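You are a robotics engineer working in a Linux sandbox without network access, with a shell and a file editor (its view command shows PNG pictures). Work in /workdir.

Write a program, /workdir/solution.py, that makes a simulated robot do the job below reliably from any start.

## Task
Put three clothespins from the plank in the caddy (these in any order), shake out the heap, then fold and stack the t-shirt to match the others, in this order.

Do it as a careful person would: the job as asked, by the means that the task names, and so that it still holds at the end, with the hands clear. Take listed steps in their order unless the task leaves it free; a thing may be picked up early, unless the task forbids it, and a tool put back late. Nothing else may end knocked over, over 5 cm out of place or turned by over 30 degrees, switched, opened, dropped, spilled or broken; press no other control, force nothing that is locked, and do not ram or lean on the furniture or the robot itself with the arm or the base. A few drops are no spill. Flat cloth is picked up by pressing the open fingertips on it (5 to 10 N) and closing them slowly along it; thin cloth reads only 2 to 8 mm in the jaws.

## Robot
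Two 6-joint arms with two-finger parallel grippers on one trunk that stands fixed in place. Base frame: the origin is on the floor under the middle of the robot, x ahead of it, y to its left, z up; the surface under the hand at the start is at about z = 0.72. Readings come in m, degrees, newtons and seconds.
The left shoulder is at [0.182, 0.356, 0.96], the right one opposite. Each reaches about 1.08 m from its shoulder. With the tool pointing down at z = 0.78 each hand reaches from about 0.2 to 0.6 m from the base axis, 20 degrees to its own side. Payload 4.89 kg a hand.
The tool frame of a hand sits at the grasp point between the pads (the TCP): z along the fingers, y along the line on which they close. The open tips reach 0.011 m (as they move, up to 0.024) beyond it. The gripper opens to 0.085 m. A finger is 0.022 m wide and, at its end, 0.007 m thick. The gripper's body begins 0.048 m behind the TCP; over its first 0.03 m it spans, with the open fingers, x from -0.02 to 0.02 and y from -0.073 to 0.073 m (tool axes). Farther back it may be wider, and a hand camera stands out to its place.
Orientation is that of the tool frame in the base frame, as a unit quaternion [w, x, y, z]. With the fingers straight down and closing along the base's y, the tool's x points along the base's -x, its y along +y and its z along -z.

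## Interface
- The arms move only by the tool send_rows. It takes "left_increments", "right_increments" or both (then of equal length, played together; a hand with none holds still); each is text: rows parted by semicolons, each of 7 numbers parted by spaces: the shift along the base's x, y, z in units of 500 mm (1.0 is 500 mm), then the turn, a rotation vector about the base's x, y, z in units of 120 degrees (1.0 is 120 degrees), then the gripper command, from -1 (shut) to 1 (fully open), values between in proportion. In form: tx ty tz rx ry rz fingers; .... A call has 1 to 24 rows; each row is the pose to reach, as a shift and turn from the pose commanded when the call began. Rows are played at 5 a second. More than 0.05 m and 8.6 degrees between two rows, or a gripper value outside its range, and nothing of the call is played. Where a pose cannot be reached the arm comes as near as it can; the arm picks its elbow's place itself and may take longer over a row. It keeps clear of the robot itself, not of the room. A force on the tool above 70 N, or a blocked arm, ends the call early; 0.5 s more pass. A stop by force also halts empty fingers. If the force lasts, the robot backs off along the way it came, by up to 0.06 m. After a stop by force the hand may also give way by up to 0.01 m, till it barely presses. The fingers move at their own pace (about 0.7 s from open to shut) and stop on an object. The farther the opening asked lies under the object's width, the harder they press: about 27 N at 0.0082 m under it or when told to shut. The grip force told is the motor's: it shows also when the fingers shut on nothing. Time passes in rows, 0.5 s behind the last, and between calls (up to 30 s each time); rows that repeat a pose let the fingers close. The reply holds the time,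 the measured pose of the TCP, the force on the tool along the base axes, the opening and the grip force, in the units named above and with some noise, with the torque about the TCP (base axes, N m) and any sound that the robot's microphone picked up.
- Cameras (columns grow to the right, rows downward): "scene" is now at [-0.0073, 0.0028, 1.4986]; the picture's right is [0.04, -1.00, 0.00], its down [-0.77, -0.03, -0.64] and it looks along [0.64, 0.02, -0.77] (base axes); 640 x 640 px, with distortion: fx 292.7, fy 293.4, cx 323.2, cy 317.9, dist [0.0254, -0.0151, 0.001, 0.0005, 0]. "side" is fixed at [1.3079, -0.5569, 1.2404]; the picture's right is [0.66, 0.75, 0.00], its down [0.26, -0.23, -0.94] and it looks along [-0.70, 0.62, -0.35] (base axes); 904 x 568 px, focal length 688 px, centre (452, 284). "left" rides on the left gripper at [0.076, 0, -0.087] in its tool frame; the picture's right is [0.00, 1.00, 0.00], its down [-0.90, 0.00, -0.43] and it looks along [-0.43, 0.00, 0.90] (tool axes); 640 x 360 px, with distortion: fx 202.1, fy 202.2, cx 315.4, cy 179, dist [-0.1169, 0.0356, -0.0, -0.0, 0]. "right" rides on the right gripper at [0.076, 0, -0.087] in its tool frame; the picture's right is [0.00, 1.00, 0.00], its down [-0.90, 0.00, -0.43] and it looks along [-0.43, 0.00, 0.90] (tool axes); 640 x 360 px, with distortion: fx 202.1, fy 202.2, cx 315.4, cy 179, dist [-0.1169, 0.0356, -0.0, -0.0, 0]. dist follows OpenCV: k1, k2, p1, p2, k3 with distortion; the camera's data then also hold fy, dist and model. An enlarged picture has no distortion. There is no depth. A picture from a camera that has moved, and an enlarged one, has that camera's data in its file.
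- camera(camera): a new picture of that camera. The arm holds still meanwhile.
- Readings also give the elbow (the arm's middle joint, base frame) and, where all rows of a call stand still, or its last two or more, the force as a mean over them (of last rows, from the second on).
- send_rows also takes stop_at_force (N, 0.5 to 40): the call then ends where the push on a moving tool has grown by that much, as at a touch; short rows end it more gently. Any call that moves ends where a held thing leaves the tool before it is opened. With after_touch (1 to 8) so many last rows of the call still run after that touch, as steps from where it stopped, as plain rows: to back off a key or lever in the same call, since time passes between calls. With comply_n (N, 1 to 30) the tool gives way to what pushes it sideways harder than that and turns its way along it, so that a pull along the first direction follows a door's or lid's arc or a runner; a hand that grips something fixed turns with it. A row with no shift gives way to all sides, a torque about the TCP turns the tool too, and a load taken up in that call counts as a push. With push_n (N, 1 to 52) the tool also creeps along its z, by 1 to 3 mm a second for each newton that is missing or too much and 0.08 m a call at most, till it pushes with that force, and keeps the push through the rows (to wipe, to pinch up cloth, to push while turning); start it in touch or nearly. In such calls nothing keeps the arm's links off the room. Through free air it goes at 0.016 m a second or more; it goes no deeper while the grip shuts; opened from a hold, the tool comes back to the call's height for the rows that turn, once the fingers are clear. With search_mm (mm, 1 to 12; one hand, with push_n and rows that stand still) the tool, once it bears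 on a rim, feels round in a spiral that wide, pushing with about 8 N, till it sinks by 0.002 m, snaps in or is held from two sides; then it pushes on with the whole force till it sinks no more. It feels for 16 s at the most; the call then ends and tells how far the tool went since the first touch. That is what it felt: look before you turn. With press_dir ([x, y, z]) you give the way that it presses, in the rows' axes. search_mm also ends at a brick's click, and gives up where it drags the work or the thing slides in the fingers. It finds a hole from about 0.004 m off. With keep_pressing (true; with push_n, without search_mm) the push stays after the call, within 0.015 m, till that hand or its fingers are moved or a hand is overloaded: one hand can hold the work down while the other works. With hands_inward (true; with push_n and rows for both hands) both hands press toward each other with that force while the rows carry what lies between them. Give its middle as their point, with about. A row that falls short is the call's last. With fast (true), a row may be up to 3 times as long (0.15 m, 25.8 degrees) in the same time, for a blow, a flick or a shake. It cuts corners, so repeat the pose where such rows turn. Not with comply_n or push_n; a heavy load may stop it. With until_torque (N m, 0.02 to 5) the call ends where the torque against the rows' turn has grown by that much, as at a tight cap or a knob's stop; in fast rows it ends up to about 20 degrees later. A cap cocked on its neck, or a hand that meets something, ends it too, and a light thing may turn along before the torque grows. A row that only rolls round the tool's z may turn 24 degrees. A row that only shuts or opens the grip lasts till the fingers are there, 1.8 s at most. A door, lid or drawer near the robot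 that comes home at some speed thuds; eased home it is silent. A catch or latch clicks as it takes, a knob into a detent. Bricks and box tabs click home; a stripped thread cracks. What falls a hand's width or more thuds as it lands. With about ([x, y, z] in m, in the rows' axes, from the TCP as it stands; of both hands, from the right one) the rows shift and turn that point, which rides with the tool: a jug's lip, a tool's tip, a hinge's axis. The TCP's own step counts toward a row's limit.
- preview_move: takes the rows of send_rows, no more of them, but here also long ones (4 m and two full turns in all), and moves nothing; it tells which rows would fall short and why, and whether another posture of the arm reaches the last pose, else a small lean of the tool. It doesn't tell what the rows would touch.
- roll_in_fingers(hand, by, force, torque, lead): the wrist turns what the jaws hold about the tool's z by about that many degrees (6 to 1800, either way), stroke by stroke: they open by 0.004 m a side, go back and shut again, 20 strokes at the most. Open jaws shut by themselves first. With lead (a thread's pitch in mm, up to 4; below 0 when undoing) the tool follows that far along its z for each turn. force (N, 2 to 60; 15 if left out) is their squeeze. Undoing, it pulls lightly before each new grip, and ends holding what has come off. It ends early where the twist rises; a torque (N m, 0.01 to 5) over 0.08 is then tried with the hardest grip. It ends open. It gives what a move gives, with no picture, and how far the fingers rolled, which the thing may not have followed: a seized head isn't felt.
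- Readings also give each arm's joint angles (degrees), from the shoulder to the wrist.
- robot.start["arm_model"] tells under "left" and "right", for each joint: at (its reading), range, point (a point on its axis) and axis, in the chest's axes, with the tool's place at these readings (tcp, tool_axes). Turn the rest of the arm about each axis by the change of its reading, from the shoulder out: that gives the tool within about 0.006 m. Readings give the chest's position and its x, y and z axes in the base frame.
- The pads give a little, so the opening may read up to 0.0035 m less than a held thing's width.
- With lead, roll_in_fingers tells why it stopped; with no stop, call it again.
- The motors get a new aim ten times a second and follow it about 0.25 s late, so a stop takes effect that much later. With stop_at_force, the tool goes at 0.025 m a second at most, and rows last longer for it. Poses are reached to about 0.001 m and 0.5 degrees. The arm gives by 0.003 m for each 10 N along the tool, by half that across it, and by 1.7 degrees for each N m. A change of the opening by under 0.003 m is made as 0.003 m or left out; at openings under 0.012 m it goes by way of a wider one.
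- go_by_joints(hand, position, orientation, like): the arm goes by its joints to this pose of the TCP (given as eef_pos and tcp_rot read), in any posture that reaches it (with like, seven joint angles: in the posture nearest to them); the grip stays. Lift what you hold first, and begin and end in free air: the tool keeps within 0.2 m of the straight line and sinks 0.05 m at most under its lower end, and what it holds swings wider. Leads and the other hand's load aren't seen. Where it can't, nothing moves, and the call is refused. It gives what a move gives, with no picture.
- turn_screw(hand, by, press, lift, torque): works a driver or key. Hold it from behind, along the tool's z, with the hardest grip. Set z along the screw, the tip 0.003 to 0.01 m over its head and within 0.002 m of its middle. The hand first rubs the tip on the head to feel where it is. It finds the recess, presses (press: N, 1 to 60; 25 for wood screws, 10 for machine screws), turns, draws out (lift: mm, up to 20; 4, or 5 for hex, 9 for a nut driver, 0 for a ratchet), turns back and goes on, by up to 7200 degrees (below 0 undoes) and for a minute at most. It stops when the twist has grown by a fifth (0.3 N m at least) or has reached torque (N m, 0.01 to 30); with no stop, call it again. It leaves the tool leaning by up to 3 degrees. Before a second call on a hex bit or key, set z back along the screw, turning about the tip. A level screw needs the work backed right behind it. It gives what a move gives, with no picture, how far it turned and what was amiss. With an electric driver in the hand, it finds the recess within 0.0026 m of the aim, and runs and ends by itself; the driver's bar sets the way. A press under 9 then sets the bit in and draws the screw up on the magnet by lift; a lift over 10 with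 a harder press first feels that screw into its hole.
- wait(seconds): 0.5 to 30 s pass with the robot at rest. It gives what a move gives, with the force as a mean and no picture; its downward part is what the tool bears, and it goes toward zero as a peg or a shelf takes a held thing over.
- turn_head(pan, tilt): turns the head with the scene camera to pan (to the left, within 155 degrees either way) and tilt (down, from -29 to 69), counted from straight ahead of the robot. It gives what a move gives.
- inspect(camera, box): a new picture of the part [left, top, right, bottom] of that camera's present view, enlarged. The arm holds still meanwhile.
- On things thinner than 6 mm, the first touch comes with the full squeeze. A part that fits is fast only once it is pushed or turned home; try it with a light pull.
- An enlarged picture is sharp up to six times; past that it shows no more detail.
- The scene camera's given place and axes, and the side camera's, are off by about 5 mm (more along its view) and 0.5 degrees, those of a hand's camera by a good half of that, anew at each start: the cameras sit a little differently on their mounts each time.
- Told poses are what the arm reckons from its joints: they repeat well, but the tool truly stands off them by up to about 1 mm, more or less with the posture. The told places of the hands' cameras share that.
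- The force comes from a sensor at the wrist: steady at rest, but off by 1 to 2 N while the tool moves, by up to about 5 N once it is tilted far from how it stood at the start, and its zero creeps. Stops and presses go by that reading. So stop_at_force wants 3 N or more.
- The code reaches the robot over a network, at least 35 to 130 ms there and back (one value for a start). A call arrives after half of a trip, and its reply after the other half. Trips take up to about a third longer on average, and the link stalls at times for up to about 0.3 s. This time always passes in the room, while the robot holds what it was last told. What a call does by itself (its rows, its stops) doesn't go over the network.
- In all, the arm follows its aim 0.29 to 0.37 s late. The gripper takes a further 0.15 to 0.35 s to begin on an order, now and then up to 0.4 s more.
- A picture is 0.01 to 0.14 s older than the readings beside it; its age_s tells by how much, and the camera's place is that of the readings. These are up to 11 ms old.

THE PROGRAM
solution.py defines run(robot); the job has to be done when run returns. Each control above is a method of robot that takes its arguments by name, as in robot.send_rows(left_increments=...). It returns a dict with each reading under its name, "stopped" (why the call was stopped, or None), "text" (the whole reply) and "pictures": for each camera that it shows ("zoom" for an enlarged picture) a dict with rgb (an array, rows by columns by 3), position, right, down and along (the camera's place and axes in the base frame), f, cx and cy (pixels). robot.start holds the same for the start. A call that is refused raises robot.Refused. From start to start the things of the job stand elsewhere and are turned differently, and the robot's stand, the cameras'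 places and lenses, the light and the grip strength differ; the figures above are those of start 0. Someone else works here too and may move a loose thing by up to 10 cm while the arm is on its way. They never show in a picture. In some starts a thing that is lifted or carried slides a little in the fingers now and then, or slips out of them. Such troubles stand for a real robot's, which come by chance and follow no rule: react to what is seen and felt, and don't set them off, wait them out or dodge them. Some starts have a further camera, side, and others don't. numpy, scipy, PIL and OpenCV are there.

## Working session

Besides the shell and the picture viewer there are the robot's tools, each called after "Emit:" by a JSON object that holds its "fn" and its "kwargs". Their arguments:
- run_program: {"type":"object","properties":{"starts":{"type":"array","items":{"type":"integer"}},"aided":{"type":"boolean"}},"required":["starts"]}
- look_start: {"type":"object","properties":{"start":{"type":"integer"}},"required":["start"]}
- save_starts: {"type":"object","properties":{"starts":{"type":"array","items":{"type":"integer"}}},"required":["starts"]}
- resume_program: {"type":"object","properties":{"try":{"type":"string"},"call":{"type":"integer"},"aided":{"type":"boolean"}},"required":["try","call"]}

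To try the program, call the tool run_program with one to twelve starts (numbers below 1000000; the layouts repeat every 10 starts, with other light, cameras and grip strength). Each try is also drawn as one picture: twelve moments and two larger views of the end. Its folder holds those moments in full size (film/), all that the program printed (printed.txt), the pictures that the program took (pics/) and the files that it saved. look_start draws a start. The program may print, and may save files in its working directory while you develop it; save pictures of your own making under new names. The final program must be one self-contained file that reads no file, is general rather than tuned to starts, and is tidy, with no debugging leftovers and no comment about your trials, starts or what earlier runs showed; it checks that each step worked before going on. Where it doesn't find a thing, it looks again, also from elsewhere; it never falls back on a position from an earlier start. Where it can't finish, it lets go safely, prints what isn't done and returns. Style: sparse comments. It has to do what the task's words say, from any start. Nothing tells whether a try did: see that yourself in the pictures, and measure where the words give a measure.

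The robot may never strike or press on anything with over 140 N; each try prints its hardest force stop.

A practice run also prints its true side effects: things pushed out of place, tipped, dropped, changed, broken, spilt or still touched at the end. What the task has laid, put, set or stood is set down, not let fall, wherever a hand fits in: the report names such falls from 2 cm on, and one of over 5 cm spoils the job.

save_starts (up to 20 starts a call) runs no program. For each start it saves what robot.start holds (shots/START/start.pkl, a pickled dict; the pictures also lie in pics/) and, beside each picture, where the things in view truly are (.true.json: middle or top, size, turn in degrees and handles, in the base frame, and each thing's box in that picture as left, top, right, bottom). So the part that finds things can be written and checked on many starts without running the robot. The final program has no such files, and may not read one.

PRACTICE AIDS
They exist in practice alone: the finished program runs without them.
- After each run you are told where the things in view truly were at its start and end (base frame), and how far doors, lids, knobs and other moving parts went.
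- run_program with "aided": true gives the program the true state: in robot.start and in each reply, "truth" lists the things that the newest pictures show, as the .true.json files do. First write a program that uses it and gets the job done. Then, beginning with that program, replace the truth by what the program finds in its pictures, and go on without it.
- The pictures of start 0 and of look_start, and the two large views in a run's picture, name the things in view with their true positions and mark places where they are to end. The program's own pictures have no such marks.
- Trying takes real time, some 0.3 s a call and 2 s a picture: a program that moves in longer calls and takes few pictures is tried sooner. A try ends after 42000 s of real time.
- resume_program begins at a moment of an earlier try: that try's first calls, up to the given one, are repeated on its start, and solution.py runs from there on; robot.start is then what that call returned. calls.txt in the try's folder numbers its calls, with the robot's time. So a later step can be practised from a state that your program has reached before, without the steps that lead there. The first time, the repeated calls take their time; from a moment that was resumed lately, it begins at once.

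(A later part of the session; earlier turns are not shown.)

```bash
cd /workdir && cat src/e_line.py src/z_run.py src/z_dbg.py src/x_debug.py dbg.sh mk.sh
```

```text
# Pairs of points by which the shirt is held, in its own frame.
SHOULDERS = [((-0.1, 0.17), (-0.1, -0.17))]
HEM = [((0.46, 0.23), (0.46, -0.23))]
FLANKS = [((0.46, s * 0.23), (0.08, s * 0.29)) for s in (1, -1)]
WAIST = [((WAISTLINE, 0.22), (WAISTLINE, -0.22))]
CREASES = [((-0.05, s * CREASE), (FOLD - 0.025, s * CREASE)) for s in (1, -1)]
PITCHES = np.array([0.0, 10, 19, 27, 34, -10, -20, -30, -40])

# How far short of their end and how high the hands are while they lay one side under and the chest over it.
DRAPE = [(-0.047, 0.555), (0.193, 0.331), (0.29, 0.293), (0.26, 0.287), (0.0, 0.022)]


def both_ways(pairs):
    return [np.array(pair)[::order] for pair in pairs for order in (1, -1)]


def line_through(left, right):
    """The line from the right hand to the left one."""
    return Box((left + right) / 2, wrap(heading(left - right) - 90) + 90, norm(left - right))


def held_line(frame, pair):
    return line_through(frame.at(*pair[0]), frame.at(*pair[1]))


def body_side(pair):
    """The side of the hands' line on which the shirt's chest lies."""
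    return np.sign(line_through(*pair).local(0)[1])


def tips_of(line, back=0.0):
    return {hand: line.at(SIDE[hand] * line.length / 2, back) for hand in HANDS}


def awkward(line, limit, back=0.0):
    """Cost of having the hands at a line's ends: too far out, too close in, or one in the other arm's way."""
    tips, cost, gaps, crossed = tips_of(line, back), 0, [], True
    for hand, tip in tips.items():
        span = reach(hand, tip)
        ahead, aside = np.moveaxis(Box(tip, heading(tip - AXIS[hand])).local(tips[OTHER[hand]]), -1, 0)
        gaps.append(np.hypot(over(ahead), aside))
        crossed = crossed & (SIDE[hand] * aside > 0)
        cost = cost + over(span - limit) + 8 * over(span - limit - 0.04) + 5 * over(0.36 - span) + 5 * over(0.28 - tip[..., 0])
    gap = np.minimum(*gaps) * np.where(crossed, -1, 1)
    return cost + 0.25 * over(0.18 - gap) + 5 * over(0.125 - gap)


def drape_cost(pile, pair):
    line = held_line(Box(pile.at(CHEST), pile.yaw), pair)
    return awkward(line, 0.965) + awkward(line, 1.02, 0.3 * body_side(pair))


def stop(line, z, back=0.0, pace=CARRY, roll=0.0):
    return np.array([*line.at(0, back), line.yaw, line.length, z, roll, pace])


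def in_steps(stops, longest=0.3):
    """Adds stops where the line turns or goes far, so that the hands keep their distance."""
    steps = [stops[0]]
    for a, b in zip(stops, stops[1:]):
        count = int(max(abs(b[2] - a[2]) / 12, norm((b - a)[[0, 1, 4]]) / longest)) + 1
        steps += [np.append((a + (b - a) * k / count)[:6], b[6]) for k in range(1, count + 1)]
    return np.array(steps)


def lifting(line, first):
    """The stops from a line on the table up to the height of the first stop of a lay."""
    return [stop(line, TABLE_Z), stop(line, TABLE_Z + 0.06, pace=0.03), stop(Box(line.centre, line.yaw, first[3]), first[4] - 0.06)]


def drape(pile, pair):
    """The hanging side drifts toward the collar, so it is set down a little nearer to the fold than the held one."""
    first, last = (held_line(Box(pile.at(CHEST + ahead), pile.yaw), pair) for ahead in (0.004, -0.002))
    first.length = last.length = first.length + 0.004
    side = body_side(pair)
    stops = [stop(first if back else last, PILE_Z - 0.005 + z, side * back, 0.04, 22 * side * (back == 0)) for back, z in DRAPE]
    return [stop(first, PILE_Z + 0.62, side * DRAPE[0][0])] + stops


def poses_at(hand, stops, pitch, flip):
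    line, facing = Box(stops[:, :2], stops[:, 2], stops[:, 3]), -90 - 90 * SIDE[hand]
    tilt = pitch * toward(line.yaw + facing) + stops[:, 5:6] * line.across
    return to(tips_of(line)[hand], stops[:, 4], line.yaw + facing + flip, tilt)


def effort_of(scene, stops, flips=None):
    """How hard these stops and the way out are for the arms, and the lean and turn of each hand with which they are easiest."""
    stops, costs, balls, styles = in_steps([*stops, stops[-1]], 0.17), [], [], []
    for hand in HANDS:
        style = np.stack(combinations(PITCHES, [flips[hand]] if flips else (0, 180 * SIDE[hand])), -1)
        wanted = np.array([poses_at(hand, stops, *each) for each in style])
        wanted[:, -1, :3] += 0.06 * UP - 0.05 * finger_axis(wanted[:, -1, 4:6])
        poses = within_reach(hand, wanted.reshape(-1, 7), 2.5).reshape(wanted.shape)
        forced = norm(poses[..., 4:6] - wanted[..., 4:6])
        cost = scene.clash(hand, poses).max(1) + np.abs(style) @ (0.4, 0.03) + 0.3 * forced.mean(1)
        cost += 12 * (forced * (stops[:, 4] < PLANK_Z + 0.001)).max(1)
        best = np.argsort(cost)[:12]
        costs.append(cost[best])
        styles.append(style[best])
        balls.append(skeleton(hand, poses[best])[0])
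    gap = np.array([apart(left, balls[1]).min(1) for left in balls[0]])
    cost = costs[0][:, None] + costs[1] + 1000 * over(0.06 - gap) + 8000 * over(0.025 - gap)
    best = np.unravel_index(cost.argmin(), cost.shape)
    return cost.min(), {hand: style[index] for hand, style, index in zip(HANDS, styles, best)}


def varied(cost, boxes, count, shift, turn):
    """Indices of the cheapest boxes that lie this far, or are turned this much, from each other."""
    for _ in range(count):
        best = cost.argmin()
        yield best
        cost = np.where(norm(boxes.centre - boxes.centre[best]) / shift + np.abs(boxes.yaw - boxes.yaw[best]) / turn < 1, np.inf, cost)


class Hands:
    """Takes cloth up, and moves both hands as the ends of one line so that the cloth between them stays spread."""

    def __init__(self, rig, scene):
        self.rig, self.scene = rig, scene
        self.style, self.depth = dict.fromkeys(HANDS, (0.0, 0.0)), 0.002

    def line(self):
        return line_through(*(self.rig.pose[hand][:2] for hand in HANDS))

    def flip(self, hand):
        """By how much the hand is turned from facing the other one, in half turns."""
        return 180 * np.round((self.rig.pose[hand][3] - self.line().yaw + 90 + 90 * SIDE[hand]) / 180)

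    def legs(self, *stops):
        stops = in_steps([stop(self.line(), min(self.rig.pose[hand][2] for hand in HANDS)), *stops])[1:]
        poses = [poses_at(hand, stops, *self.style[hand]) for hand in HANDS]
        return [{'left': left, 'right': right, 'pace': pace} for left, right, pace in zip(*poses, stops[:, 6])]

    def level(self, xy):
        if self.scene.pile.distance(xy) < -0.05:
            return STACKED_Z
        return PLANK_Z if self.scene.plank.distance(xy) < 0.028 else TABLE_Z

    def pinch(self, poses, jaw, *before, sweep=0.0):
        """Presses the open fingertips on the cloth and shuts them along it; tells whether every hand has some."""
        def leg(up, shut, **options):
            return {hand: to(pose[:2] + shut * sweep, self.level(pose[:2]) - self.depth + 0.011 * sine(norm(pose[4:6])) + up,
                             pose[3], pose[4:6], (1 - shut) * jaw) for hand, pose in poses.items()} | options

        self.rig.move(*before, leg(0.09, 0), leg(0.045, 0), leg(0.018, 0), leg(0.006, 0), leg(0, 0, rows=2),
                      leg(0, 0.35), leg(0, 0.7), leg(0.001, 1 - 0.01 / jaw), leg(0.001, 1, rows=2))
        held = all(self.rig.holds(hand) for hand in poses)
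        self.depth = 0.002 if held else min(self.depth + 0.0012, 0.0045)
        return held

    def pinch_line(self, place, jaw):
        poses = {hand: poses_at(hand, place[None], *self.style[hand])[0] for hand in HANDS}
        if not self.pinch(poses, jaw, *self.legs(np.append(place[:4], (TABLE_Z + 0.12, 0, TRAVEL)))):
            self.rig.move(*self.withdraw(HANDS, jaw))
            raise Trouble('the fingers get no hold of the cloth')

    def pinch_tip(self, hand, tip, way, jaw, slack):
        """The hand follows the closing, so that the finger on the cloth stands still."""
        rig, xy = self.rig, tip + (jaw / 2 - 0.007) * way
        flip, turn, pitch = combinations((90, -90), np.arange(-slack, slack + 1, 5), PITCHES)
        yaw = natural_yaw(hand, heading(way) + flip + turn, xy)
        poses = to(xy, self.level(xy), yaw, pitch[:, None] * toward(yaw))
        gap = apart(skeleton(hand, poses)[0], skeleton(OTHER[hand], rig.sent[OTHER[hand]])[0])
        cost = self.scene.clash(hand, poses) + 0.7 * np.abs(turn) + np.abs(pitch) + 0.1 * np.abs(yaw - rig.pose[hand][3])
        cost += 4000 * over(0.04 - gap)
        if cost.min() > 300:
            raise Trouble('the cloth is out of reach')
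        pose = poses[cost.argmin()]
        closing = toward(pose[3] + 90)
        return self.pinch({hand: pose}, jaw, sweep=closing * np.sign(closing @ way) * (jaw / 2 - 0.003))

    def withdraw(self, hands, gap=0.03):
        """The legs that open these hands and draw the fingers out of the cloth."""
        back = {hand: self.rig.pose[hand][:3] - 0.05 * finger_axis(self.rig.sent[hand][4:6]) for hand in hands}
        return [{hand: to(gap=gap) for hand in hands}, {hand: to(xyz[:2], xyz[2]) for hand, xyz in back.items()} | {'pace': FINE},
                {hand: to(z=xyz[2] + 0.06) for hand, xyz in back.items()}]

    def shake(self, hands, z, stroke=0.08):
        """The legs of two sharp strokes down from z and back."""
        return [{hand: to(z=z - down) for hand in hands} for down in (stroke, 0, stroke, 0, 0)]

    def tauten(self, line, z, most):
        """Draws the hands apart until the cloth between them is just taut; gives that line."""
        def tension():
            return (self.rig.force('right') - self.rig.force('left'))[:2] @ line.along / 2

        self.style = {hand: (0, self.flip(hand)) for hand in HANDS}
        slack, step, line = tension(), 0.05, Box(line.centre, line.yaw, line.length)
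        while line.length < most:
            line.length, step = line.length + step, 0.03
            self.rig.move(*self.legs(stop(line, z), stop(line, z)))
            pull = tension() - slack
            if pull > 1.2:
                line.length -= min(over(pull - 2.5) / 150, 0.04)
                break
        return line


def attempt(undone, what, step):
    try:
        step()
        return True
    except Trouble as trouble:
        undone.append('%s (%s)' % (what, trouble))
        return False


def do_job(rig, undone):
    scene = Scene(rig)
    pins, pile, caddy_home = Pins(rig, scene), Pile(rig, scene), scene.caddy.centre

    def clear_pins():
        pins.search(0)
        pins.move_caddy(pins.parking_place(pile.work), 0.03)
        pins.gather()

    def return_caddy():
        pins.move_caddy(caddy_home, 0.008)
        if gathered:
            pins.gather(pins.count())

    gathered = attempt(undone, 'the clothespins, and so the shirt', clear_pins)
    if gathered and not attempt(undone, 'folding and stacking the shirt', Shirt(rig, scene, pile).do):
        attempt(undone, 'putting the pile back', pile.push_home)
    attempt(undone, 'putting the plank back', pile.straighten_plank)
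    attempt(undone, 'putting the caddy back', return_caddy)
    scene.clear(HANDS)


def run(robot):
    undone = []
    attempt(undone, 'the job', lambda: do_job(Rig(robot), undone))
    print('Not done: ' + '; '.join(undone) if undone else 'The pins are in the caddy and the shirt is on its pile.')
CAP=400
_run=run
def run(robot):
    robot=Timed(robot); st={'tag':'','t0':None,'spent':0}
    trace_fn('find_table','find_plank','find_pins','fit_pin')
    trace(Scene,'see_pile','see_caddy')
    trace(Pins,'search','count','grip_for','draw_clear','pick','place','move_caddy','parking_place')
    trace(Pile,'work_place','stroke','pushing_poses','draw_out','push_home','straighten_plank')
    trace(Cloth,'pose'); trace(Hands,'pinch_line','pinch_tip','tauten')
    trace(Shirt,'overview','see','hang_up','open_diagonal','shake_out','spread','fold_across','half_frame','stack','put_down','advance','lies_neatly','take_off','do')
    def hook(cls,n,pre=None,post=None):
        f=getattr(cls,n)
        def g(s,*a,**k):
            if pre: pre(s,*a)
            o=f(s,*a,**k)
            if post: post(s,o,*a)
            return o
        setattr(cls,n,g)
    for n in ('hang_up','open_diagonal','spread','fold_across','stack'): hook(Shirt,n,(lambda n:lambda s,*a:st.update(tag=n))(n))
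    def cap(s,first):
        if st['t0'] is None: st['t0']=robot.t
        if robot.t-st['t0']>CAP: raise Cap
    hook(Shirt,'advance',cap)
    for n in ('draw_out','push_home'): hook(Pile,n,lambda s:st.update(t1=robot.t),lambda s,o:st.update(t0=(st['t0'] or 0)+robot.t-st['t1']))
    hook(Shirt,'stretch_out',post=lambda s,o,*a:snap_hands(s.rig,'stretch'))
    hook(Shirt,'lay',lambda s,*a:st.update(lay=0),lambda s,o,*a:(log('lay',o,show(s.hands.style),s.spot),st.pop('lay')))
    hook(Hands,'withdraw',post=lambda s,o,*a:st.update(out=st['tag']=='stack'))
    _legs,_move=Hands.legs,Rig.move
    def legs(s,*stops):
        L=_legs(s,*stops)
        if 'lay' in st and len(stops)>=5:
            log('stops',*(show(x) for x in stops)); S=in_steps([stop(s.line(),min(s.rig.pose[h][2] for h in HANDS)),*stops])[1:]
            for j in ((0,2,3,4,5) if st['tag']=='stack' else (0,2)):
                i=[i for i in range(len(S)) if np.allclose(S[i],stops[j])][0]; L[i]['snap']='%s%d'%(st['tag'],j)
        return L
    def move(s,*L,**k):
        part=[]
        for leg in L:
            part.append(leg)
            if 'snap' in leg: _move(s,*part,**k); part=[]; snap_hands(s,leg['snap'])
        return _move(s,*part,**k) if part else False
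    Hands.legs,Rig.move=legs,move
    def shots(s):
        p=s.scene.pile; P=[[*q,z] for q in Box(p.centre,p.yaw,.5,.45).rim() for z in(.72,.82)]; snap(s.rig,'pile',P)
    hook(Pile,'push_home',shots,lambda s,o:shots(s))
    try: _run(robot)
    except Cap: print('Not done: out of time')
    except Exception as e: log(traceback.format_exc()); print(repr(e))
    print('time',robot.t,'calls',robot.n)
import time, pickle, traceback
def log(*a):
    with open('log.txt','a') as f: print(*a,file=f)
np.set_printoptions(precision=3,suppress=True,linewidth=200)
def show(x):
    if isinstance(x,Box): return 'Box(%s %.1f %.3f %.3f)'%(x.centre,x.yaw,x.length,x.width) if np.ndim(x.yaw)==0 else 'Boxes'
    if isinstance(x,(tuple,list)): return '('+', '.join(show(y) for y in x[:5])+')'
    if isinstance(x,dict): return '{'+', '.join('%s: %s'%(k,show(v)) for k,v in x.items())+'}' if 'rgb' not in x else 'pic'
    if isinstance(x,np.ndarray): return str(x).replace('\n','') if x.size<16 else 'arr%s'%(x.shape,)
    if isinstance(x,float): return '%.3f'%x
    if isinstance(x,Cloth): return 'Cloth(%s area %.3f chest %s)'%(x.points.mean(0),len(x.points)*9e-6,show(x.chest))
    if callable(x) or isinstance(x,(Grid,Scene)): return '_'
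    return str(x)
class Timed:
    def __init__(s,r): s.r=r; s.start=r.start; s.Refused=r.Refused; s.t=r.start.get('time_s',0); s.n=0; s.truth=r.start.get('truth',[]); s.k=0; s.pics=0
    def __getattr__(s,k):
        def f(**kw):
            t=time.time(); o=getattr(s.r,k)(**kw); s.n+=1
            T=o.get('time_s',s.t); x=''
            if k in('camera','inspect'):
                s.truth=o.get('truth',[]); x=kw['camera']
            if k=='send_rows':
                n=max(len(v.split(';')) for q,v in kw.items() if q.endswith('increments'))
                x='rows %d '%n+' '.join('%s %s F%s g%.4f/%.0f'%(h[0],np.array(o[h+'_eef_pos']),np.array(o[h+'_force']),o[h+'_finger_gap'],o[h+'_gripper_force']) for h in HANDS if h+'_increments' in kw)
                if o['stopped']: x+=' STOP '+o['stopped']
                tx=o.get('text','')
                for l in tx.split('\n'):
                    if any(w in l for w in('short','sound','heard','slow','nearest')): x+=' | '+l[:200]
            log('  [%d %s w%.0f t%.1f+%.1f] %s'%(s.n,k[:4],time.time()-t,s.t,T-s.t,x)); s.t=T
            return o
        return f
def truth(r,*names):
    for t in r.truth:
        if any(n in t['name'] for n in names): log('   truth',t['name'],t.get('centre'),t.get('yaw'),t.get('size',''))
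def snap(rig,tag,pts,cams=('side','scene')):
    r=rig.robot; r.k+=1
    for cam in cams:
        c=r.start['pictures'].get(cam)
        if c is None: continue
        uv=project(c,np.array(pts,float)); h,w=c['rgb'].shape[:2]
        lo=np.clip(uv.min(0)-5,0,[w-20,h-20]); hi=np.clip(uv.max(0)+5,lo+20,[w,h])
        z=r.inspect(camera=cam,box=[int(lo[0]),int(lo[1]),int(hi[0]),int(hi[1])])['pictures']['zoom']
        cv2.imwrite('d%02d_%s_%s.jpg'%(r.k,tag,cam),z['rgb'][...,::-1])
    log('snap',r.k,tag)
def snap_hands(rig,tag,m=.16,**k):
    P=[rig.pose[h][:3] for h in HANDS]; snap(rig,tag,[[p[0]+a,p[1]+b,z] for p in P for a in(-m,m) for b in(-m,m) for z in (.72,p[2]+.05)],**k)
class Cap(Exception): pass
def trace(cls,*names,tell=()):
    for n in names:
        def mk(n,f):
            def g(self,*a,**k):
                log('>',n,show(a),show(k) if k else '')
                try: o=f(self,*a,**k)
                except Trouble as e: log('!',n,e); raise
                if o is not None: log('<',n,show(o))
                if tell: truth(self.rig.robot,*tell)
                return o
            return g
        setattr(cls,n,mk(n,getattr(cls,n)))
def trace_fn(*names):
    for n in names:
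        def mk(n,f):
            def g(*a,**k):
                o=f(*a,**k); log('=',n,show(o)); return o
            return g
        globals()[n]=mk(n,globals()[n])
def ticket():
    import os
    for i in range(99):
        try: os.mkdir('/tmp/ticket/%d'%i); return i
        except FileExistsError: pass
#!/bin/bash
/workdir/mk.sh a_rig.py b_see.py c_scene.py d_pins.py e_line.py f_pile.py g_shirt.py z_run.py x_debug.py ${1:-z_dbg.py}
#!/bin/bash
cd /workdir/src; cat "$@" > ../solution.py
```

```bash
cd /workdir && cat src/a_rig.py src/b_see.py
```

```text
"""Clothespins into the caddy; then the t-shirt is shaken out, folded and put on its pile."""
import itertools

import cv2
import numpy as np
from scipy.spatial.transform import Rotation

HANDS = ('left', 'right')
SIDE = {'left': 1, 'right': -1}
OTHER = {'left': 'right', 'right': 'left'}
AXIS = {hand: np.array([0.06, 0.42 * SIDE[hand]]) for hand in HANDS}
MAST = np.array([-0.04, 0.0])
SHOULDER_Z, TABLE_Z = 0.96, 0.72
TIP, OPEN = 0.024, 0.085
UP = np.array([0.0, 0.0, 1.0])
DOWN = Rotation.from_matrix(np.diag([-1.0, 1.0, -1.0]))
TRAVEL, CARRY, LAY, FINE = 0.125, 0.085, 0.05, 0.025


class Trouble(Exception):
    """A step did not work."""


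def norm(v):
    return np.linalg.norm(v, axis=-1)


def dot(a, b):
    return (a * b).sum(-1)


def over(value):
    return np.maximum(value, 0)


def unit(v):
    return v / np.maximum(norm(v), 1e-9)[..., None]


def heading(v):
    return np.degrees(np.arctan2(v[..., 1], v[..., 0]))


def toward(degrees):
    return np.stack([np.cos(np.radians(degrees)), np.sin(np.radians(degrees))], -1)


def sine(degrees):
    return np.sin(np.radians(degrees))


def left_of(v):
    return np.stack([-v[..., 1], v[..., 0]], -1)


def wrap(degrees, period=360):
    return (degrees + period / 2) % period - period / 2


def at_height(xy, z):
    return np.concatenate([xy, np.broadcast_to(z, xy.shape[:-1])[..., None]], -1)


def combinations(*values):
    return [a.ravel().astype(float) for a in np.meshgrid(*values, indexing='ij')]


def to(xy=(None, None), z=None, yaw=None, tilt=(None, None), gap=None):
    """Poses of the shut fingertips; tilt is the way they point, in degrees. What is left out stays."""
    xy, tilt = np.array(xy, float), np.array(tilt, float)
    parts = xy[..., 0], xy[..., 1], z, yaw, tilt[..., 0], tilt[..., 1], gap
    return np.stack(np.broadcast_arrays(*(np.array(part, float) for part in parts)), -1)


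def finger_axis(tilt):
    angle = np.radians(norm(tilt))[..., None]
    return np.concatenate([unit(tilt) * np.sin(angle), -np.cos(angle)], -1)


def rotation(pose):
    lean = Rotation.from_rotvec([pose[5], -pose[4], 0], degrees=True)
    return lean * Rotation.from_euler('z', pose[3], degrees=True) * DOWN


def tcp(pose):
    return pose[:3] - TIP * finger_axis(pose[4:6])


def reach(hand, xy):
    return norm(xy - AXIS[hand])


def natural_yaw(hand, yaw, xy):
    """The same yaw, counted the way that the wrist turns to it."""
    radial = heading(xy - AXIS[hand]) + 9 * SIDE[hand]
    return radial + wrap(yaw - radial)


def arm_plane(hand, xy):
    aside = np.degrees(np.arcsin(0.134 / np.maximum(reach(hand, xy), 0.135)))
    return toward(heading(xy - AXIS[hand]) + SIDE[hand] * aside)


def wrist_of(hand, tip, tilt):
    """The last two joints, the arm's plane, and the span from shoulder to wrist, which may be 0.13 to 0.817 m."""
    axis = finger_axis(tilt)
    flange = tip - (0.242 + TIP) * axis
    ahead = arm_plane(hand, flange[..., :2])
    wrist = flange - 0.1 * unit(np.cross(axis, at_height(left_of(ahead), 0)))
    out = dot(wrist[..., :2] - AXIS[hand], ahead)
    return flange, wrist, ahead, np.hypot(out, wrist[..., 2] - SHOULDER_Z) * np.sign(out + 0.05)


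def strain(hand, tip, tilt):
    span = wrist_of(hand, tip, tilt)[3]
    return 1500 * over(span - 0.79) + 20000 * over(span - 0.811) + 6000 * over(0.17 - span)


def within_reach(hand, poses, step=1.0):
    """Tilts each pose outward or inward as far as the arm needs to get there."""
    extra = np.arange(-45.0, 140, step)
    tilts = poses[:, None, 4:6] + extra[:, None] * arm_plane(hand, poses[:, None, :2])
    best = (np.abs(extra) + strain(hand, poses[:, None, :3], tilts)).argmin(1)
    poses = poses.copy()
    poses[:, 4:6] = tilts[np.arange(len(poses)), best]
    return poses


def skeleton(hand, poses):
    """Balls (x, y, z, radius) that cover the arm down to the fingers, and the last joint's angle."""
    tip, axis = poses[..., :3], finger_axis(poses[..., 4:6])
    flange, wrist, ahead, span = wrist_of(hand, tip, poses[..., 4:6])
    level = at_height(toward(poses[..., 3]), 0)
    front = level - (dot(level, axis) / (1 - axis[..., 2]))[..., None] * (axis - UP)
    side = np.cross(front, axis)
    shoulder = at_height(AXIS[hand], SHOULDER_Z) + 0 * tip
    span = np.clip(span, 0.1, 0.816)
    rise = np.arcsin(np.clip((wrist[..., 2] - SHOULDER_Z) / span, -1, 1)) + np.arccos((0.027 + span ** 2) / (0.85 * span))
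    elbow = shoulder + 0.425 * at_height(ahead * np.cos(rise)[..., None], np.sin(rise))
    offset = -0.134 * SIDE[hand] * at_height(left_of(ahead), 0)
    palm, camera = tip - 0.085 * axis, tip - 0.111 * axis - 0.076 * front
    links = [(shoulder - 0.2 * UP, shoulder, 0.08, 3), (shoulder + offset, elbow + offset, 0.065, 6), (elbow, wrist - offset, 0.055, 6),
             (wrist - offset / 2, wrist, 0.05, 2), (flange, tip - 0.125 * axis, 0.045, 4),
             (palm - 0.045 * side, palm + 0.045 * side, 0.022, 4), (camera, camera, 0.028, 1)]
    balls = [at_height(a + share * (b - a), radius) for a, b, radius, count in links for share in np.linspace(0, 1, count)]
    last = unit(flange - wrist)
    twist = np.degrees(np.arctan2(dot(np.cross(front, last), axis), dot(last, front)))
    wanted = poses[..., 3] - heading(ahead)
    return np.stack(balls, -2), wanted + wrap(twist - wanted)


def apart(a, b):
    """Least gap between two sets of balls."""
    return (norm(a[..., :, None, :3] - b[..., None, :, :3]) - a[..., :, None, 3] - b[..., None, :, 3]).min((-1, -2))


class Rig:
    """Both arms, moved along straight legs between poses."""

    def __init__(self, robot):
        self.robot, self.read = robot, robot.start
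        self.sent = {hand: self.measured(hand) for hand in HANDS}
        self.pose = {hand: pose.copy() for hand, pose in self.sent.items()}
        self.unsure = set()

    def measured(self, hand):
        w, x, y, z = self.read[hand + '_tcp_rot']
        turn = Rotation.from_quat([x, y, z, w])
        axis = turn.apply(UP)
        tip = np.array(self.read[hand + '_eef_pos']) + TIP * axis
        tilt = unit(axis[:2]) * np.degrees(np.arccos(np.clip(-axis[2], -1, 1)))
        yaw = (Rotation.from_rotvec([tilt[1], -tilt[0], 0], degrees=True).inv() * turn * DOWN).as_rotvec(degrees=True)[2]
        gap = 0 if self.read[hand + '_gripper_force'] > 1.5 else self.gap(hand)
        return to(tip[:2], tip[2], natural_yaw(hand, yaw, tip[:2]), tilt, gap)

    def gap(self, hand):
        return self.read[hand + '_finger_gap']

    def force(self, hand):
        return np.array(self.read[hand + '_force'], float)

    def holds(self, hand):
        return self.pose[hand][6] == 0 and self.gap(hand) > 0.0012

    def picture(self, camera, box=None):
        if box:
            return self.robot.inspect(camera=camera, box=box)['pictures']['zoom']
        return self.robot.camera(camera=camera)['pictures'][camera]

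    def rows(self, legs, scale):
        """Each leg gives poses by hand, and may give its 'pace' (m a row) or its least number of 'rows'."""
        now, last, rows = dict(self.pose), dict(self.sent), []
        for leg in legs:
            aim = {h: np.where(np.isnan(leg[h]), now[h], leg[h]) if h in leg else now[h] for h in HANDS}
            count = leg.get('rows', 1)
            for h in HANDS:
                change = aim[h] - now[h]
                count = max(count, norm(change[:3]) / leg.get('pace', TRAVEL), (abs(change[3]) + norm(change[4:6])) / 22)
            share = np.linspace(0, 1, int(np.ceil(count - 1e-6)) + 1)[1:, None]
            path = {h: within_reach(h, now[h] + share * (aim[h] - now[h])) if h in leg
                    else np.tile(last[h], (len(share), 1)) for h in HANDS}
            for i in range(len(share)):
                size = max(max((rotation(path[h][i]) * rotation(last[h]).inv()).magnitude() / 0.135,
                               norm(tcp(path[h][i]) - tcp(last[h])) / 0.046) for h in HANDS)
                parts = max(int(np.ceil(size / scale)), 1)
                for part in range(1, parts + 1):
                    between = {h: last[h] + part / parts * (path[h][i] - last[h]) for h in HANDS}
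                    rows.append({h: np.append(between[h][:6], aim[h][6]) for h in HANDS})
                last = rows[-1]
            now = aim
        return rows, now

    def move(self, *legs, touch=None, press=None):
        """Plays the legs, pressing with a force or until a touch (N); tells whether it touched."""
        hands = [h for h in HANDS if any(h in leg for leg in legs)]
        options = {'stop_at_force': touch} if touch else {'push_n': press} if press else {'fast': True}
        rows, self.pose = self.rows(legs, 3 if 'fast' in options else 1)
        planned = dict(self.sent)
        for first in range(0, len(rows), 24):
            batch = rows[first:first + 24]
            start = planned if press else self.sent
            text = {h + '_increments': '; '.join(self.row_text(start[h], row[h]) for row in batch) for h in hands}
            try:
                self.read = self.robot.send_rows(**text, **options)
            except self.robot.Refused as refusal:
                self.pose = {h: pose.copy() for h, pose in self.sent.items()}
                raise Trouble(str(refusal))
            planned, stopped = batch[-1], self.read['stopped']
            for h in hands:
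                self.keep_track(h, planned[h], bool(stopped or press))
            if stopped:
                if touch and 'left the tool' not in stopped:
                    return True
                raise Trouble(stopped)
        return False

    def keep_track(self, hand, aim, astray):
        """Rows count from the pose last commanded, which after a stop or a press has to be read off."""
        found = self.measured(hand)
        found[3], found[6] = aim[3] + wrap(found[3] - aim[3]), aim[6]
        free = hand in self.unsure and norm(self.force(hand)) < 3
        self.sent[hand] = found if astray or free or norm(found[:3] - aim[:3]) > 0.02 else aim
        if astray:
            self.pose[hand] = found.copy()
            self.unsure.add(hand)
        elif free:
            self.unsure.discard(hand)

    @staticmethod
    def row_text(start, pose):
        turn = (rotation(pose) * rotation(start).inv()).as_rotvec(degrees=True)
        values = [*(tcp(pose) - tcp(start)) / 0.5, *turn / 120, np.clip(2 * pose[6] / OPEN - 1, -1, 1)]
        return ' '.join('%.5f' % value for value in values)

    def nearest_yaw(self, hand, yaw, xy, period=180):
        """Of the yaws that are alike, the one that is quickest to turn to and that the wrist allows at xy."""
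        options = wrap(yaw, period) + np.arange(-360, 361, period)
        twist = np.abs(options - heading(arm_plane(hand, xy)))
        return options[(np.abs(options - self.pose[hand][3]) + 20 * over(twist - 115)).argmin()]

    def travel(self, hand, pose, clear=TABLE_Z + 0.12):
        """Legs that go up, across and down to a pose."""
        now, high = self.pose[hand], pose.copy()
        high[2] = max(pose[2], clear)
        legs = [{hand: to(z=clear), 'pace': LAY}] if now[2] < clear - 0.01 else []
        return legs + [{hand: high}] + ([{hand: pose, 'pace': LAY}] if pose[2] < clear else [])


def project(picture, points):
    offset = points - np.array(picture['position'])
    depth = np.maximum(offset @ np.array(picture['along']), 1e-3)
    x, y = offset @ np.array(picture['right']) / depth, offset @ np.array(picture['down']) / depth
    if picture.get('dist') is not None:
        k1, k2, p1, p2, k3 = picture['dist']
        r2 = np.minimum(x * x + y * y, 6)
        scale = 1 + r2 * (k1 + r2 * (k2 + r2 * k3))
        x, y = x * scale + 2 * p1 * x * y + p2 * (r2 + 2 * x * x), y * scale + p1 * (r2 + 2 * y * y) + 2 * p2 * x * y
    return np.stack([picture['f'] * x + picture['cx'], picture.get('fy', picture['f']) * y + picture['cy']], -1)


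def ratio(colours, a, b):
    return np.log((colours[..., a] + 4) / (colours[..., b] + 4))


def disc(size):
    return cv2.getStructuringElement(cv2.MORPH_ELLIPSE, (size | 1, size | 1))


def morph(mask, operation, size):
    return cv2.morphologyEx(mask.astype(np.uint8), operation, disc(int(size))) > 0


def blobs(mask, least):
    """Connected parts of at least so many cells, the largest first."""
    count, labels, stats, _ = cv2.connectedComponentsWithStats(mask.astype(np.uint8))
    order = sorted(range(1, count), key=lambda i: -stats[i, cv2.CC_STAT_AREA])
    return [labels == i for i in order if stats[i, cv2.CC_STAT_AREA] >= least]


class Box:
    """A rectangle on the table, or an array of them."""

    def __init__(self, centre, yaw, length=0.0, width=0.0):
        self.centre, self.yaw, self.length, self.width = np.array(centre, float), yaw, length, width
        self.along = toward(yaw)
        self.across = left_of(self.along)

    def local(self, points):
        offset = points - self.centre
        return np.stack([dot(offset, self.along), dot(offset, self.across)], -1)

    def at(self, ahead, aside=0.0):
        return self.centre + np.asarray(ahead)[..., None] * self.along + np.asarray(aside)[..., None] * self.across

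    def distance(self, points):
        """Below zero inside."""
        beyond = np.abs(self.local(points)) - [self.length / 2, self.width / 2]
        return norm(over(beyond)) + np.minimum(beyond.max(-1), 0)

    def rim(self, count=2):
        """Points round the outline, so many to a side."""
        steps = np.linspace(-1, 1, count)
        return np.array([self.at(a * self.length / 2, b * self.width / 2)
                         for a in steps for b in steps if max(abs(a), abs(b)) == 1])


class Grid:
    """Cells over a box, for looking at pictures from straight above."""

    def __init__(self, box, cell, margin=0.0):
        self.box, self.cell, self.margin, self.yaw = box, cell, margin, box.yaw
        ahead, aside = (np.arange(-size / 2 - margin, size / 2 + margin, cell) for size in (box.length, box.width))
        self.xy = box.at(ahead[:, None], aside[None, :])

    def warp(self, picture, z):
        """The picture's colours on the cells at this height; black outside it."""
        pixels = np.clip(project(picture, at_height(self.xy, z)), -9, 9999).astype(np.float32)
        return cv2.remap(picture['rgb'], pixels[..., 0], pixels[..., 1], cv2.INTER_LINEAR).astype(np.float32)

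    def match(self, layers, yaws, bias=0.0):
        """Best place and yaw for (image, template) layers, and its score."""
        best = (-np.inf, None)
        for yaw in yaws:
            response = bias
            for image, template in layers:
                size = len(template)
                turn = cv2.getRotationMatrix2D((size // 2, size // 2), float(yaw - self.yaw), 1)
                kernel = cv2.warpAffine(template, turn, (size, size))
                response = response + cv2.filter2D(image.astype(np.float32), -1, kernel, borderType=cv2.BORDER_CONSTANT)
            cell = np.unravel_index(response.argmax(), response.shape)
            if response[cell] > best[0]:
                best = (response[cell], Box(self.xy[cell], float(yaw)))
        return best[1], best[0]


def mirrored(half):
    return np.array(half + [(ahead, -aside) for ahead, aside in half[::-1]])


def rectangle(length, width):
    return mirrored([(-length / 2, width / 2), (length / 2, width / 2)])


def inward(polygon, points):
    """How far points lie inside a polygon; below zero outside."""
    sides, offsets = np.roll(polygon, -1, 0) - polygon, points[..., None, :] - polygon
    share = np.clip(dot(offsets, sides) / dot(sides, sides), 0, 1)
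    winding = wrap(np.roll(heading(offsets), 1, -1) - heading(offsets)).sum(-1)
    return norm(offsets - share[..., None] * sides).min(-1) * np.where(np.abs(winding) > 180, 1, -1)


def square_cells(radius, cell):
    steps = np.arange(-int(radius / cell), int(radius / cell) + 1) * cell
    return np.stack(np.meshgrid(steps, steps, indexing='ij'), -1)


def contrast(inside, outside):
    return (inside / inside.sum() - outside / outside.sum()).astype(np.float32)


def edge_template(polygon, cell, band):
    """Weighs a band inside the polygon's edge against one outside it."""
    depth = inward(polygon, square_cells(norm(polygon).max() + band + cell, cell))
    weight = np.clip(depth / cell, -1, 1) * over(1 - np.abs(depth) / band)
    return contrast(over(weight), over(-weight))


def find_shape(feature, polygon, area, yaws, band=0.03, cell=0.002):
    """Fits a polygon to where feature(grid) is high, with its middle in the area; gives its frame and score."""
    radius, step = norm(polygon).max() + band, yaws[1] - yaws[0]
    for size in (band / 4, cell):
        grid = Grid(area, size, radius)
        found, score = grid.match([(feature(grid), edge_template(polygon, size, band))], yaws, -9.0 * (area.distance(grid.xy) > size))
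        area, yaws = Box(found.centre, 0.0, band, band), found.yaw + step * np.linspace(-0.75, 0.75, 13)
    found.length, found.width = np.ptp(polygon, axis=0)
    return found, score


def redness(colours):
    """1 on the shirts' cloth, 0 on wood, a half where nothing is seen."""
    red, lit = ratio(colours, 0, 1), colours[..., 0] > 45
    wood = np.percentile(red[lit], 20) if lit.any() else 0
    return np.where(lit, np.clip((red - wood - 0.19) / 0.2, 0, 1), 0.5)


def blueness(colours):
    return np.clip((ratio(colours, 2, 0) - 0.1) / 0.25, 0, 1)


def yellowness(colours):
    """High on the plank's wood, low on the table's, a half on anything else."""
    yellow = ratio(colours, 1, 2)
    wood = (redness(colours) < 0.4) & (blueness(colours) == 0)
    table = np.median(yellow[wood]) if wood.any() else 0
    return np.where(wood, np.clip((yellow - table) / 0.15, 0, 1), 0.5)


def tableness(colours):
    """High where it looks as in the grid's middle, or is a shirt; not a number where nothing is seen."""
    seen = morph(colours.sum(-1) > 0, cv2.MORPH_ERODE, 3)
    smooth = cv2.medianBlur(colours, 3)
    looks = np.dstack([np.log(smooth[..., 0] + 10) / 0.6, ratio(smooth, 0, 2) / 0.25])
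    rows, columns = seen.shape
    middle = np.s_[rows // 3:2 * rows // 3, columns // 3:2 * columns // 3]
    wood = np.median(looks[middle][seen[middle]], 0) if seen[middle].any() else 0
    shirts = morph(morph(redness(colours) > 0.6, cv2.MORPH_OPEN, rows // 30), cv2.MORPH_DILATE, rows // 40)
    return np.where(seen, np.maximum(over(1 - norm(looks - wood)), 0.6 * shirts), np.nan)


WAISTLINE, FOLD, CREASE, PRINT_LENGTH = 0.183, 0.188, 0.138, 0.205
SHIRT = mirrored([(-0.153, 0.02), (-0.171, 0.073), (-0.113, 0.19), (-0.033, 0.352), (0.103, 0.292), (0.096, 0.24), (0.468, 0.24)])
HALF = np.minimum(SHIRT, [FOLD, 1])


def ink_of(colours, mask, cell):
    """How much darker than around it the cloth is where it is also less red, as lettering is and shadows are not."""
    cloth = morph(morph(mask, cv2.MORPH_CLOSE, 0.035 / cell), cv2.MORPH_ERODE, 0.015 / cell)
    usual = cv2.medianBlur(colours.astype(np.uint8), int(0.09 / cell) | 1).astype(np.float32)
    dark = 1 - colours[..., 0] / (usual[..., 0] + 1)
    return np.clip(dark / 0.3, 0, 1) * (cloth & (dark > 0.1) & (ratio(colours, 0, 2) < ratio(usual, 0, 2) - 0.08))


def find_print(grid, ink):
    """The frame of the line of lettering on the chest, either way up; None if it does not show."""
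    cells = np.abs(square_cells(0.12, grid.cell))
    line = (cells[..., 0] < 0.014) & (cells[..., 1] < PRINT_LENGTH / 2)
    beside = (cells[..., 0] < 0.042) & (cells[..., 1] < PRINT_LENGTH / 2) & ~line
    frame, score = grid.match([(ink, contrast(line, beside))], np.arange(0, 180, 4))
    if score < 0.35:
        return None
    for _ in range(2):
        inside = (Box(frame.centre, frame.yaw, 0.036, PRINT_LENGTH + 0.03).distance(grid.xy) < 0) & (ink > 0)
        ahead, aside = frame.local(grid.xy[inside]).T
        slope, offset = np.polyfit(aside, ahead, 1, w=np.sqrt(ink[inside]))
        middle = np.percentile(aside, [2, 98]).mean()
        frame = Box(frame.at(offset + slope * middle, middle), frame.yaw - np.degrees(slope))
    return frame


class Cloth:
    """The loose shirt as pictures show it. Its frame lies on the lettering and points to the hem."""

    def __init__(self, grid, pictures, z, free=True):
        self.grid, mask, ink = grid, False, 0
        for picture in pictures:
            colours = cv2.GaussianBlur(grid.warp(picture, z), (0, 0), 0.0024 / grid.cell)
            seen = morph(redness(colours) > 0.5, cv2.MORPH_OPEN, 3) & free
            mask, ink = mask | seen, np.maximum(ink, ink_of(colours, seen, grid.cell))
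        parts = blobs(mask, 0.004 / grid.cell ** 2)
        if not parts:
            raise Trouble('the shirt is not in sight')
        self.mask = morph(parts[0], cv2.MORPH_CLOSE, 0.03 / grid.cell)
        self.points, self.chest = grid.xy[self.mask], find_print(grid, ink * self.mask)

    def overlap(self, frame, shape):
        inside, mask = inward(shape, frame.local(self.grid.xy[::3, ::3])) > 0, self.mask[::3, ::3]
        return (inside & mask).sum() / (inside | mask).sum()

    def pose(self):
        """The shirt's frame, which outline it has, and how well that fits."""
        if self.chest:
            fits = [(Box(self.chest.centre, self.chest.yaw + turn), shape) for turn in (0, 180) for shape in (SHIRT, HALF)]
        else:
            coarse = Grid(self.grid.box, 4 * self.grid.cell, self.grid.margin)
            image = cv2.resize(self.mask.astype(np.float32), coarse.xy.shape[1::-1], interpolation=cv2.INTER_AREA)
            inside = inward(SHIRT, square_cells(0.53, coarse.cell)) > 0
            fits = [(coarse.match([(image - 0.3, inside.astype(np.float32))], np.arange(0, 360, 4))[0], SHIRT)]
        return max(((frame, shape, self.overlap(frame, shape)) for frame, shape in fits), key=lambda fit: fit[2])

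    def ends(self, frame, axis, at, band=0.012):
        """Where the cloth begins and ends along one axis of a frame, at a place on the other."""
        local = frame.local(self.points)
        line = local[np.abs(local[:, 1 - axis] - at) < band, axis]
        return np.array([line.min(), line.max()]) if len(line) else np.zeros(2)

    def inset(self, xy, depth=0.018):
        """The nearest point that lies so deep within the cloth."""
        points = self.grid.xy[morph(self.mask, cv2.MORPH_ERODE, 2 * depth / self.grid.cell)]
        return points[norm(points - xy).argmin()] if len(points) else xy

    def tip(self, scores):
        """The point with the highest score, and the way from it into the cloth."""
        tip = self.points[np.argsort(scores)[-6:]].mean(0)
        return tip, unit(self.points[norm(self.points - tip) < 0.07].mean(0) - tip)
```

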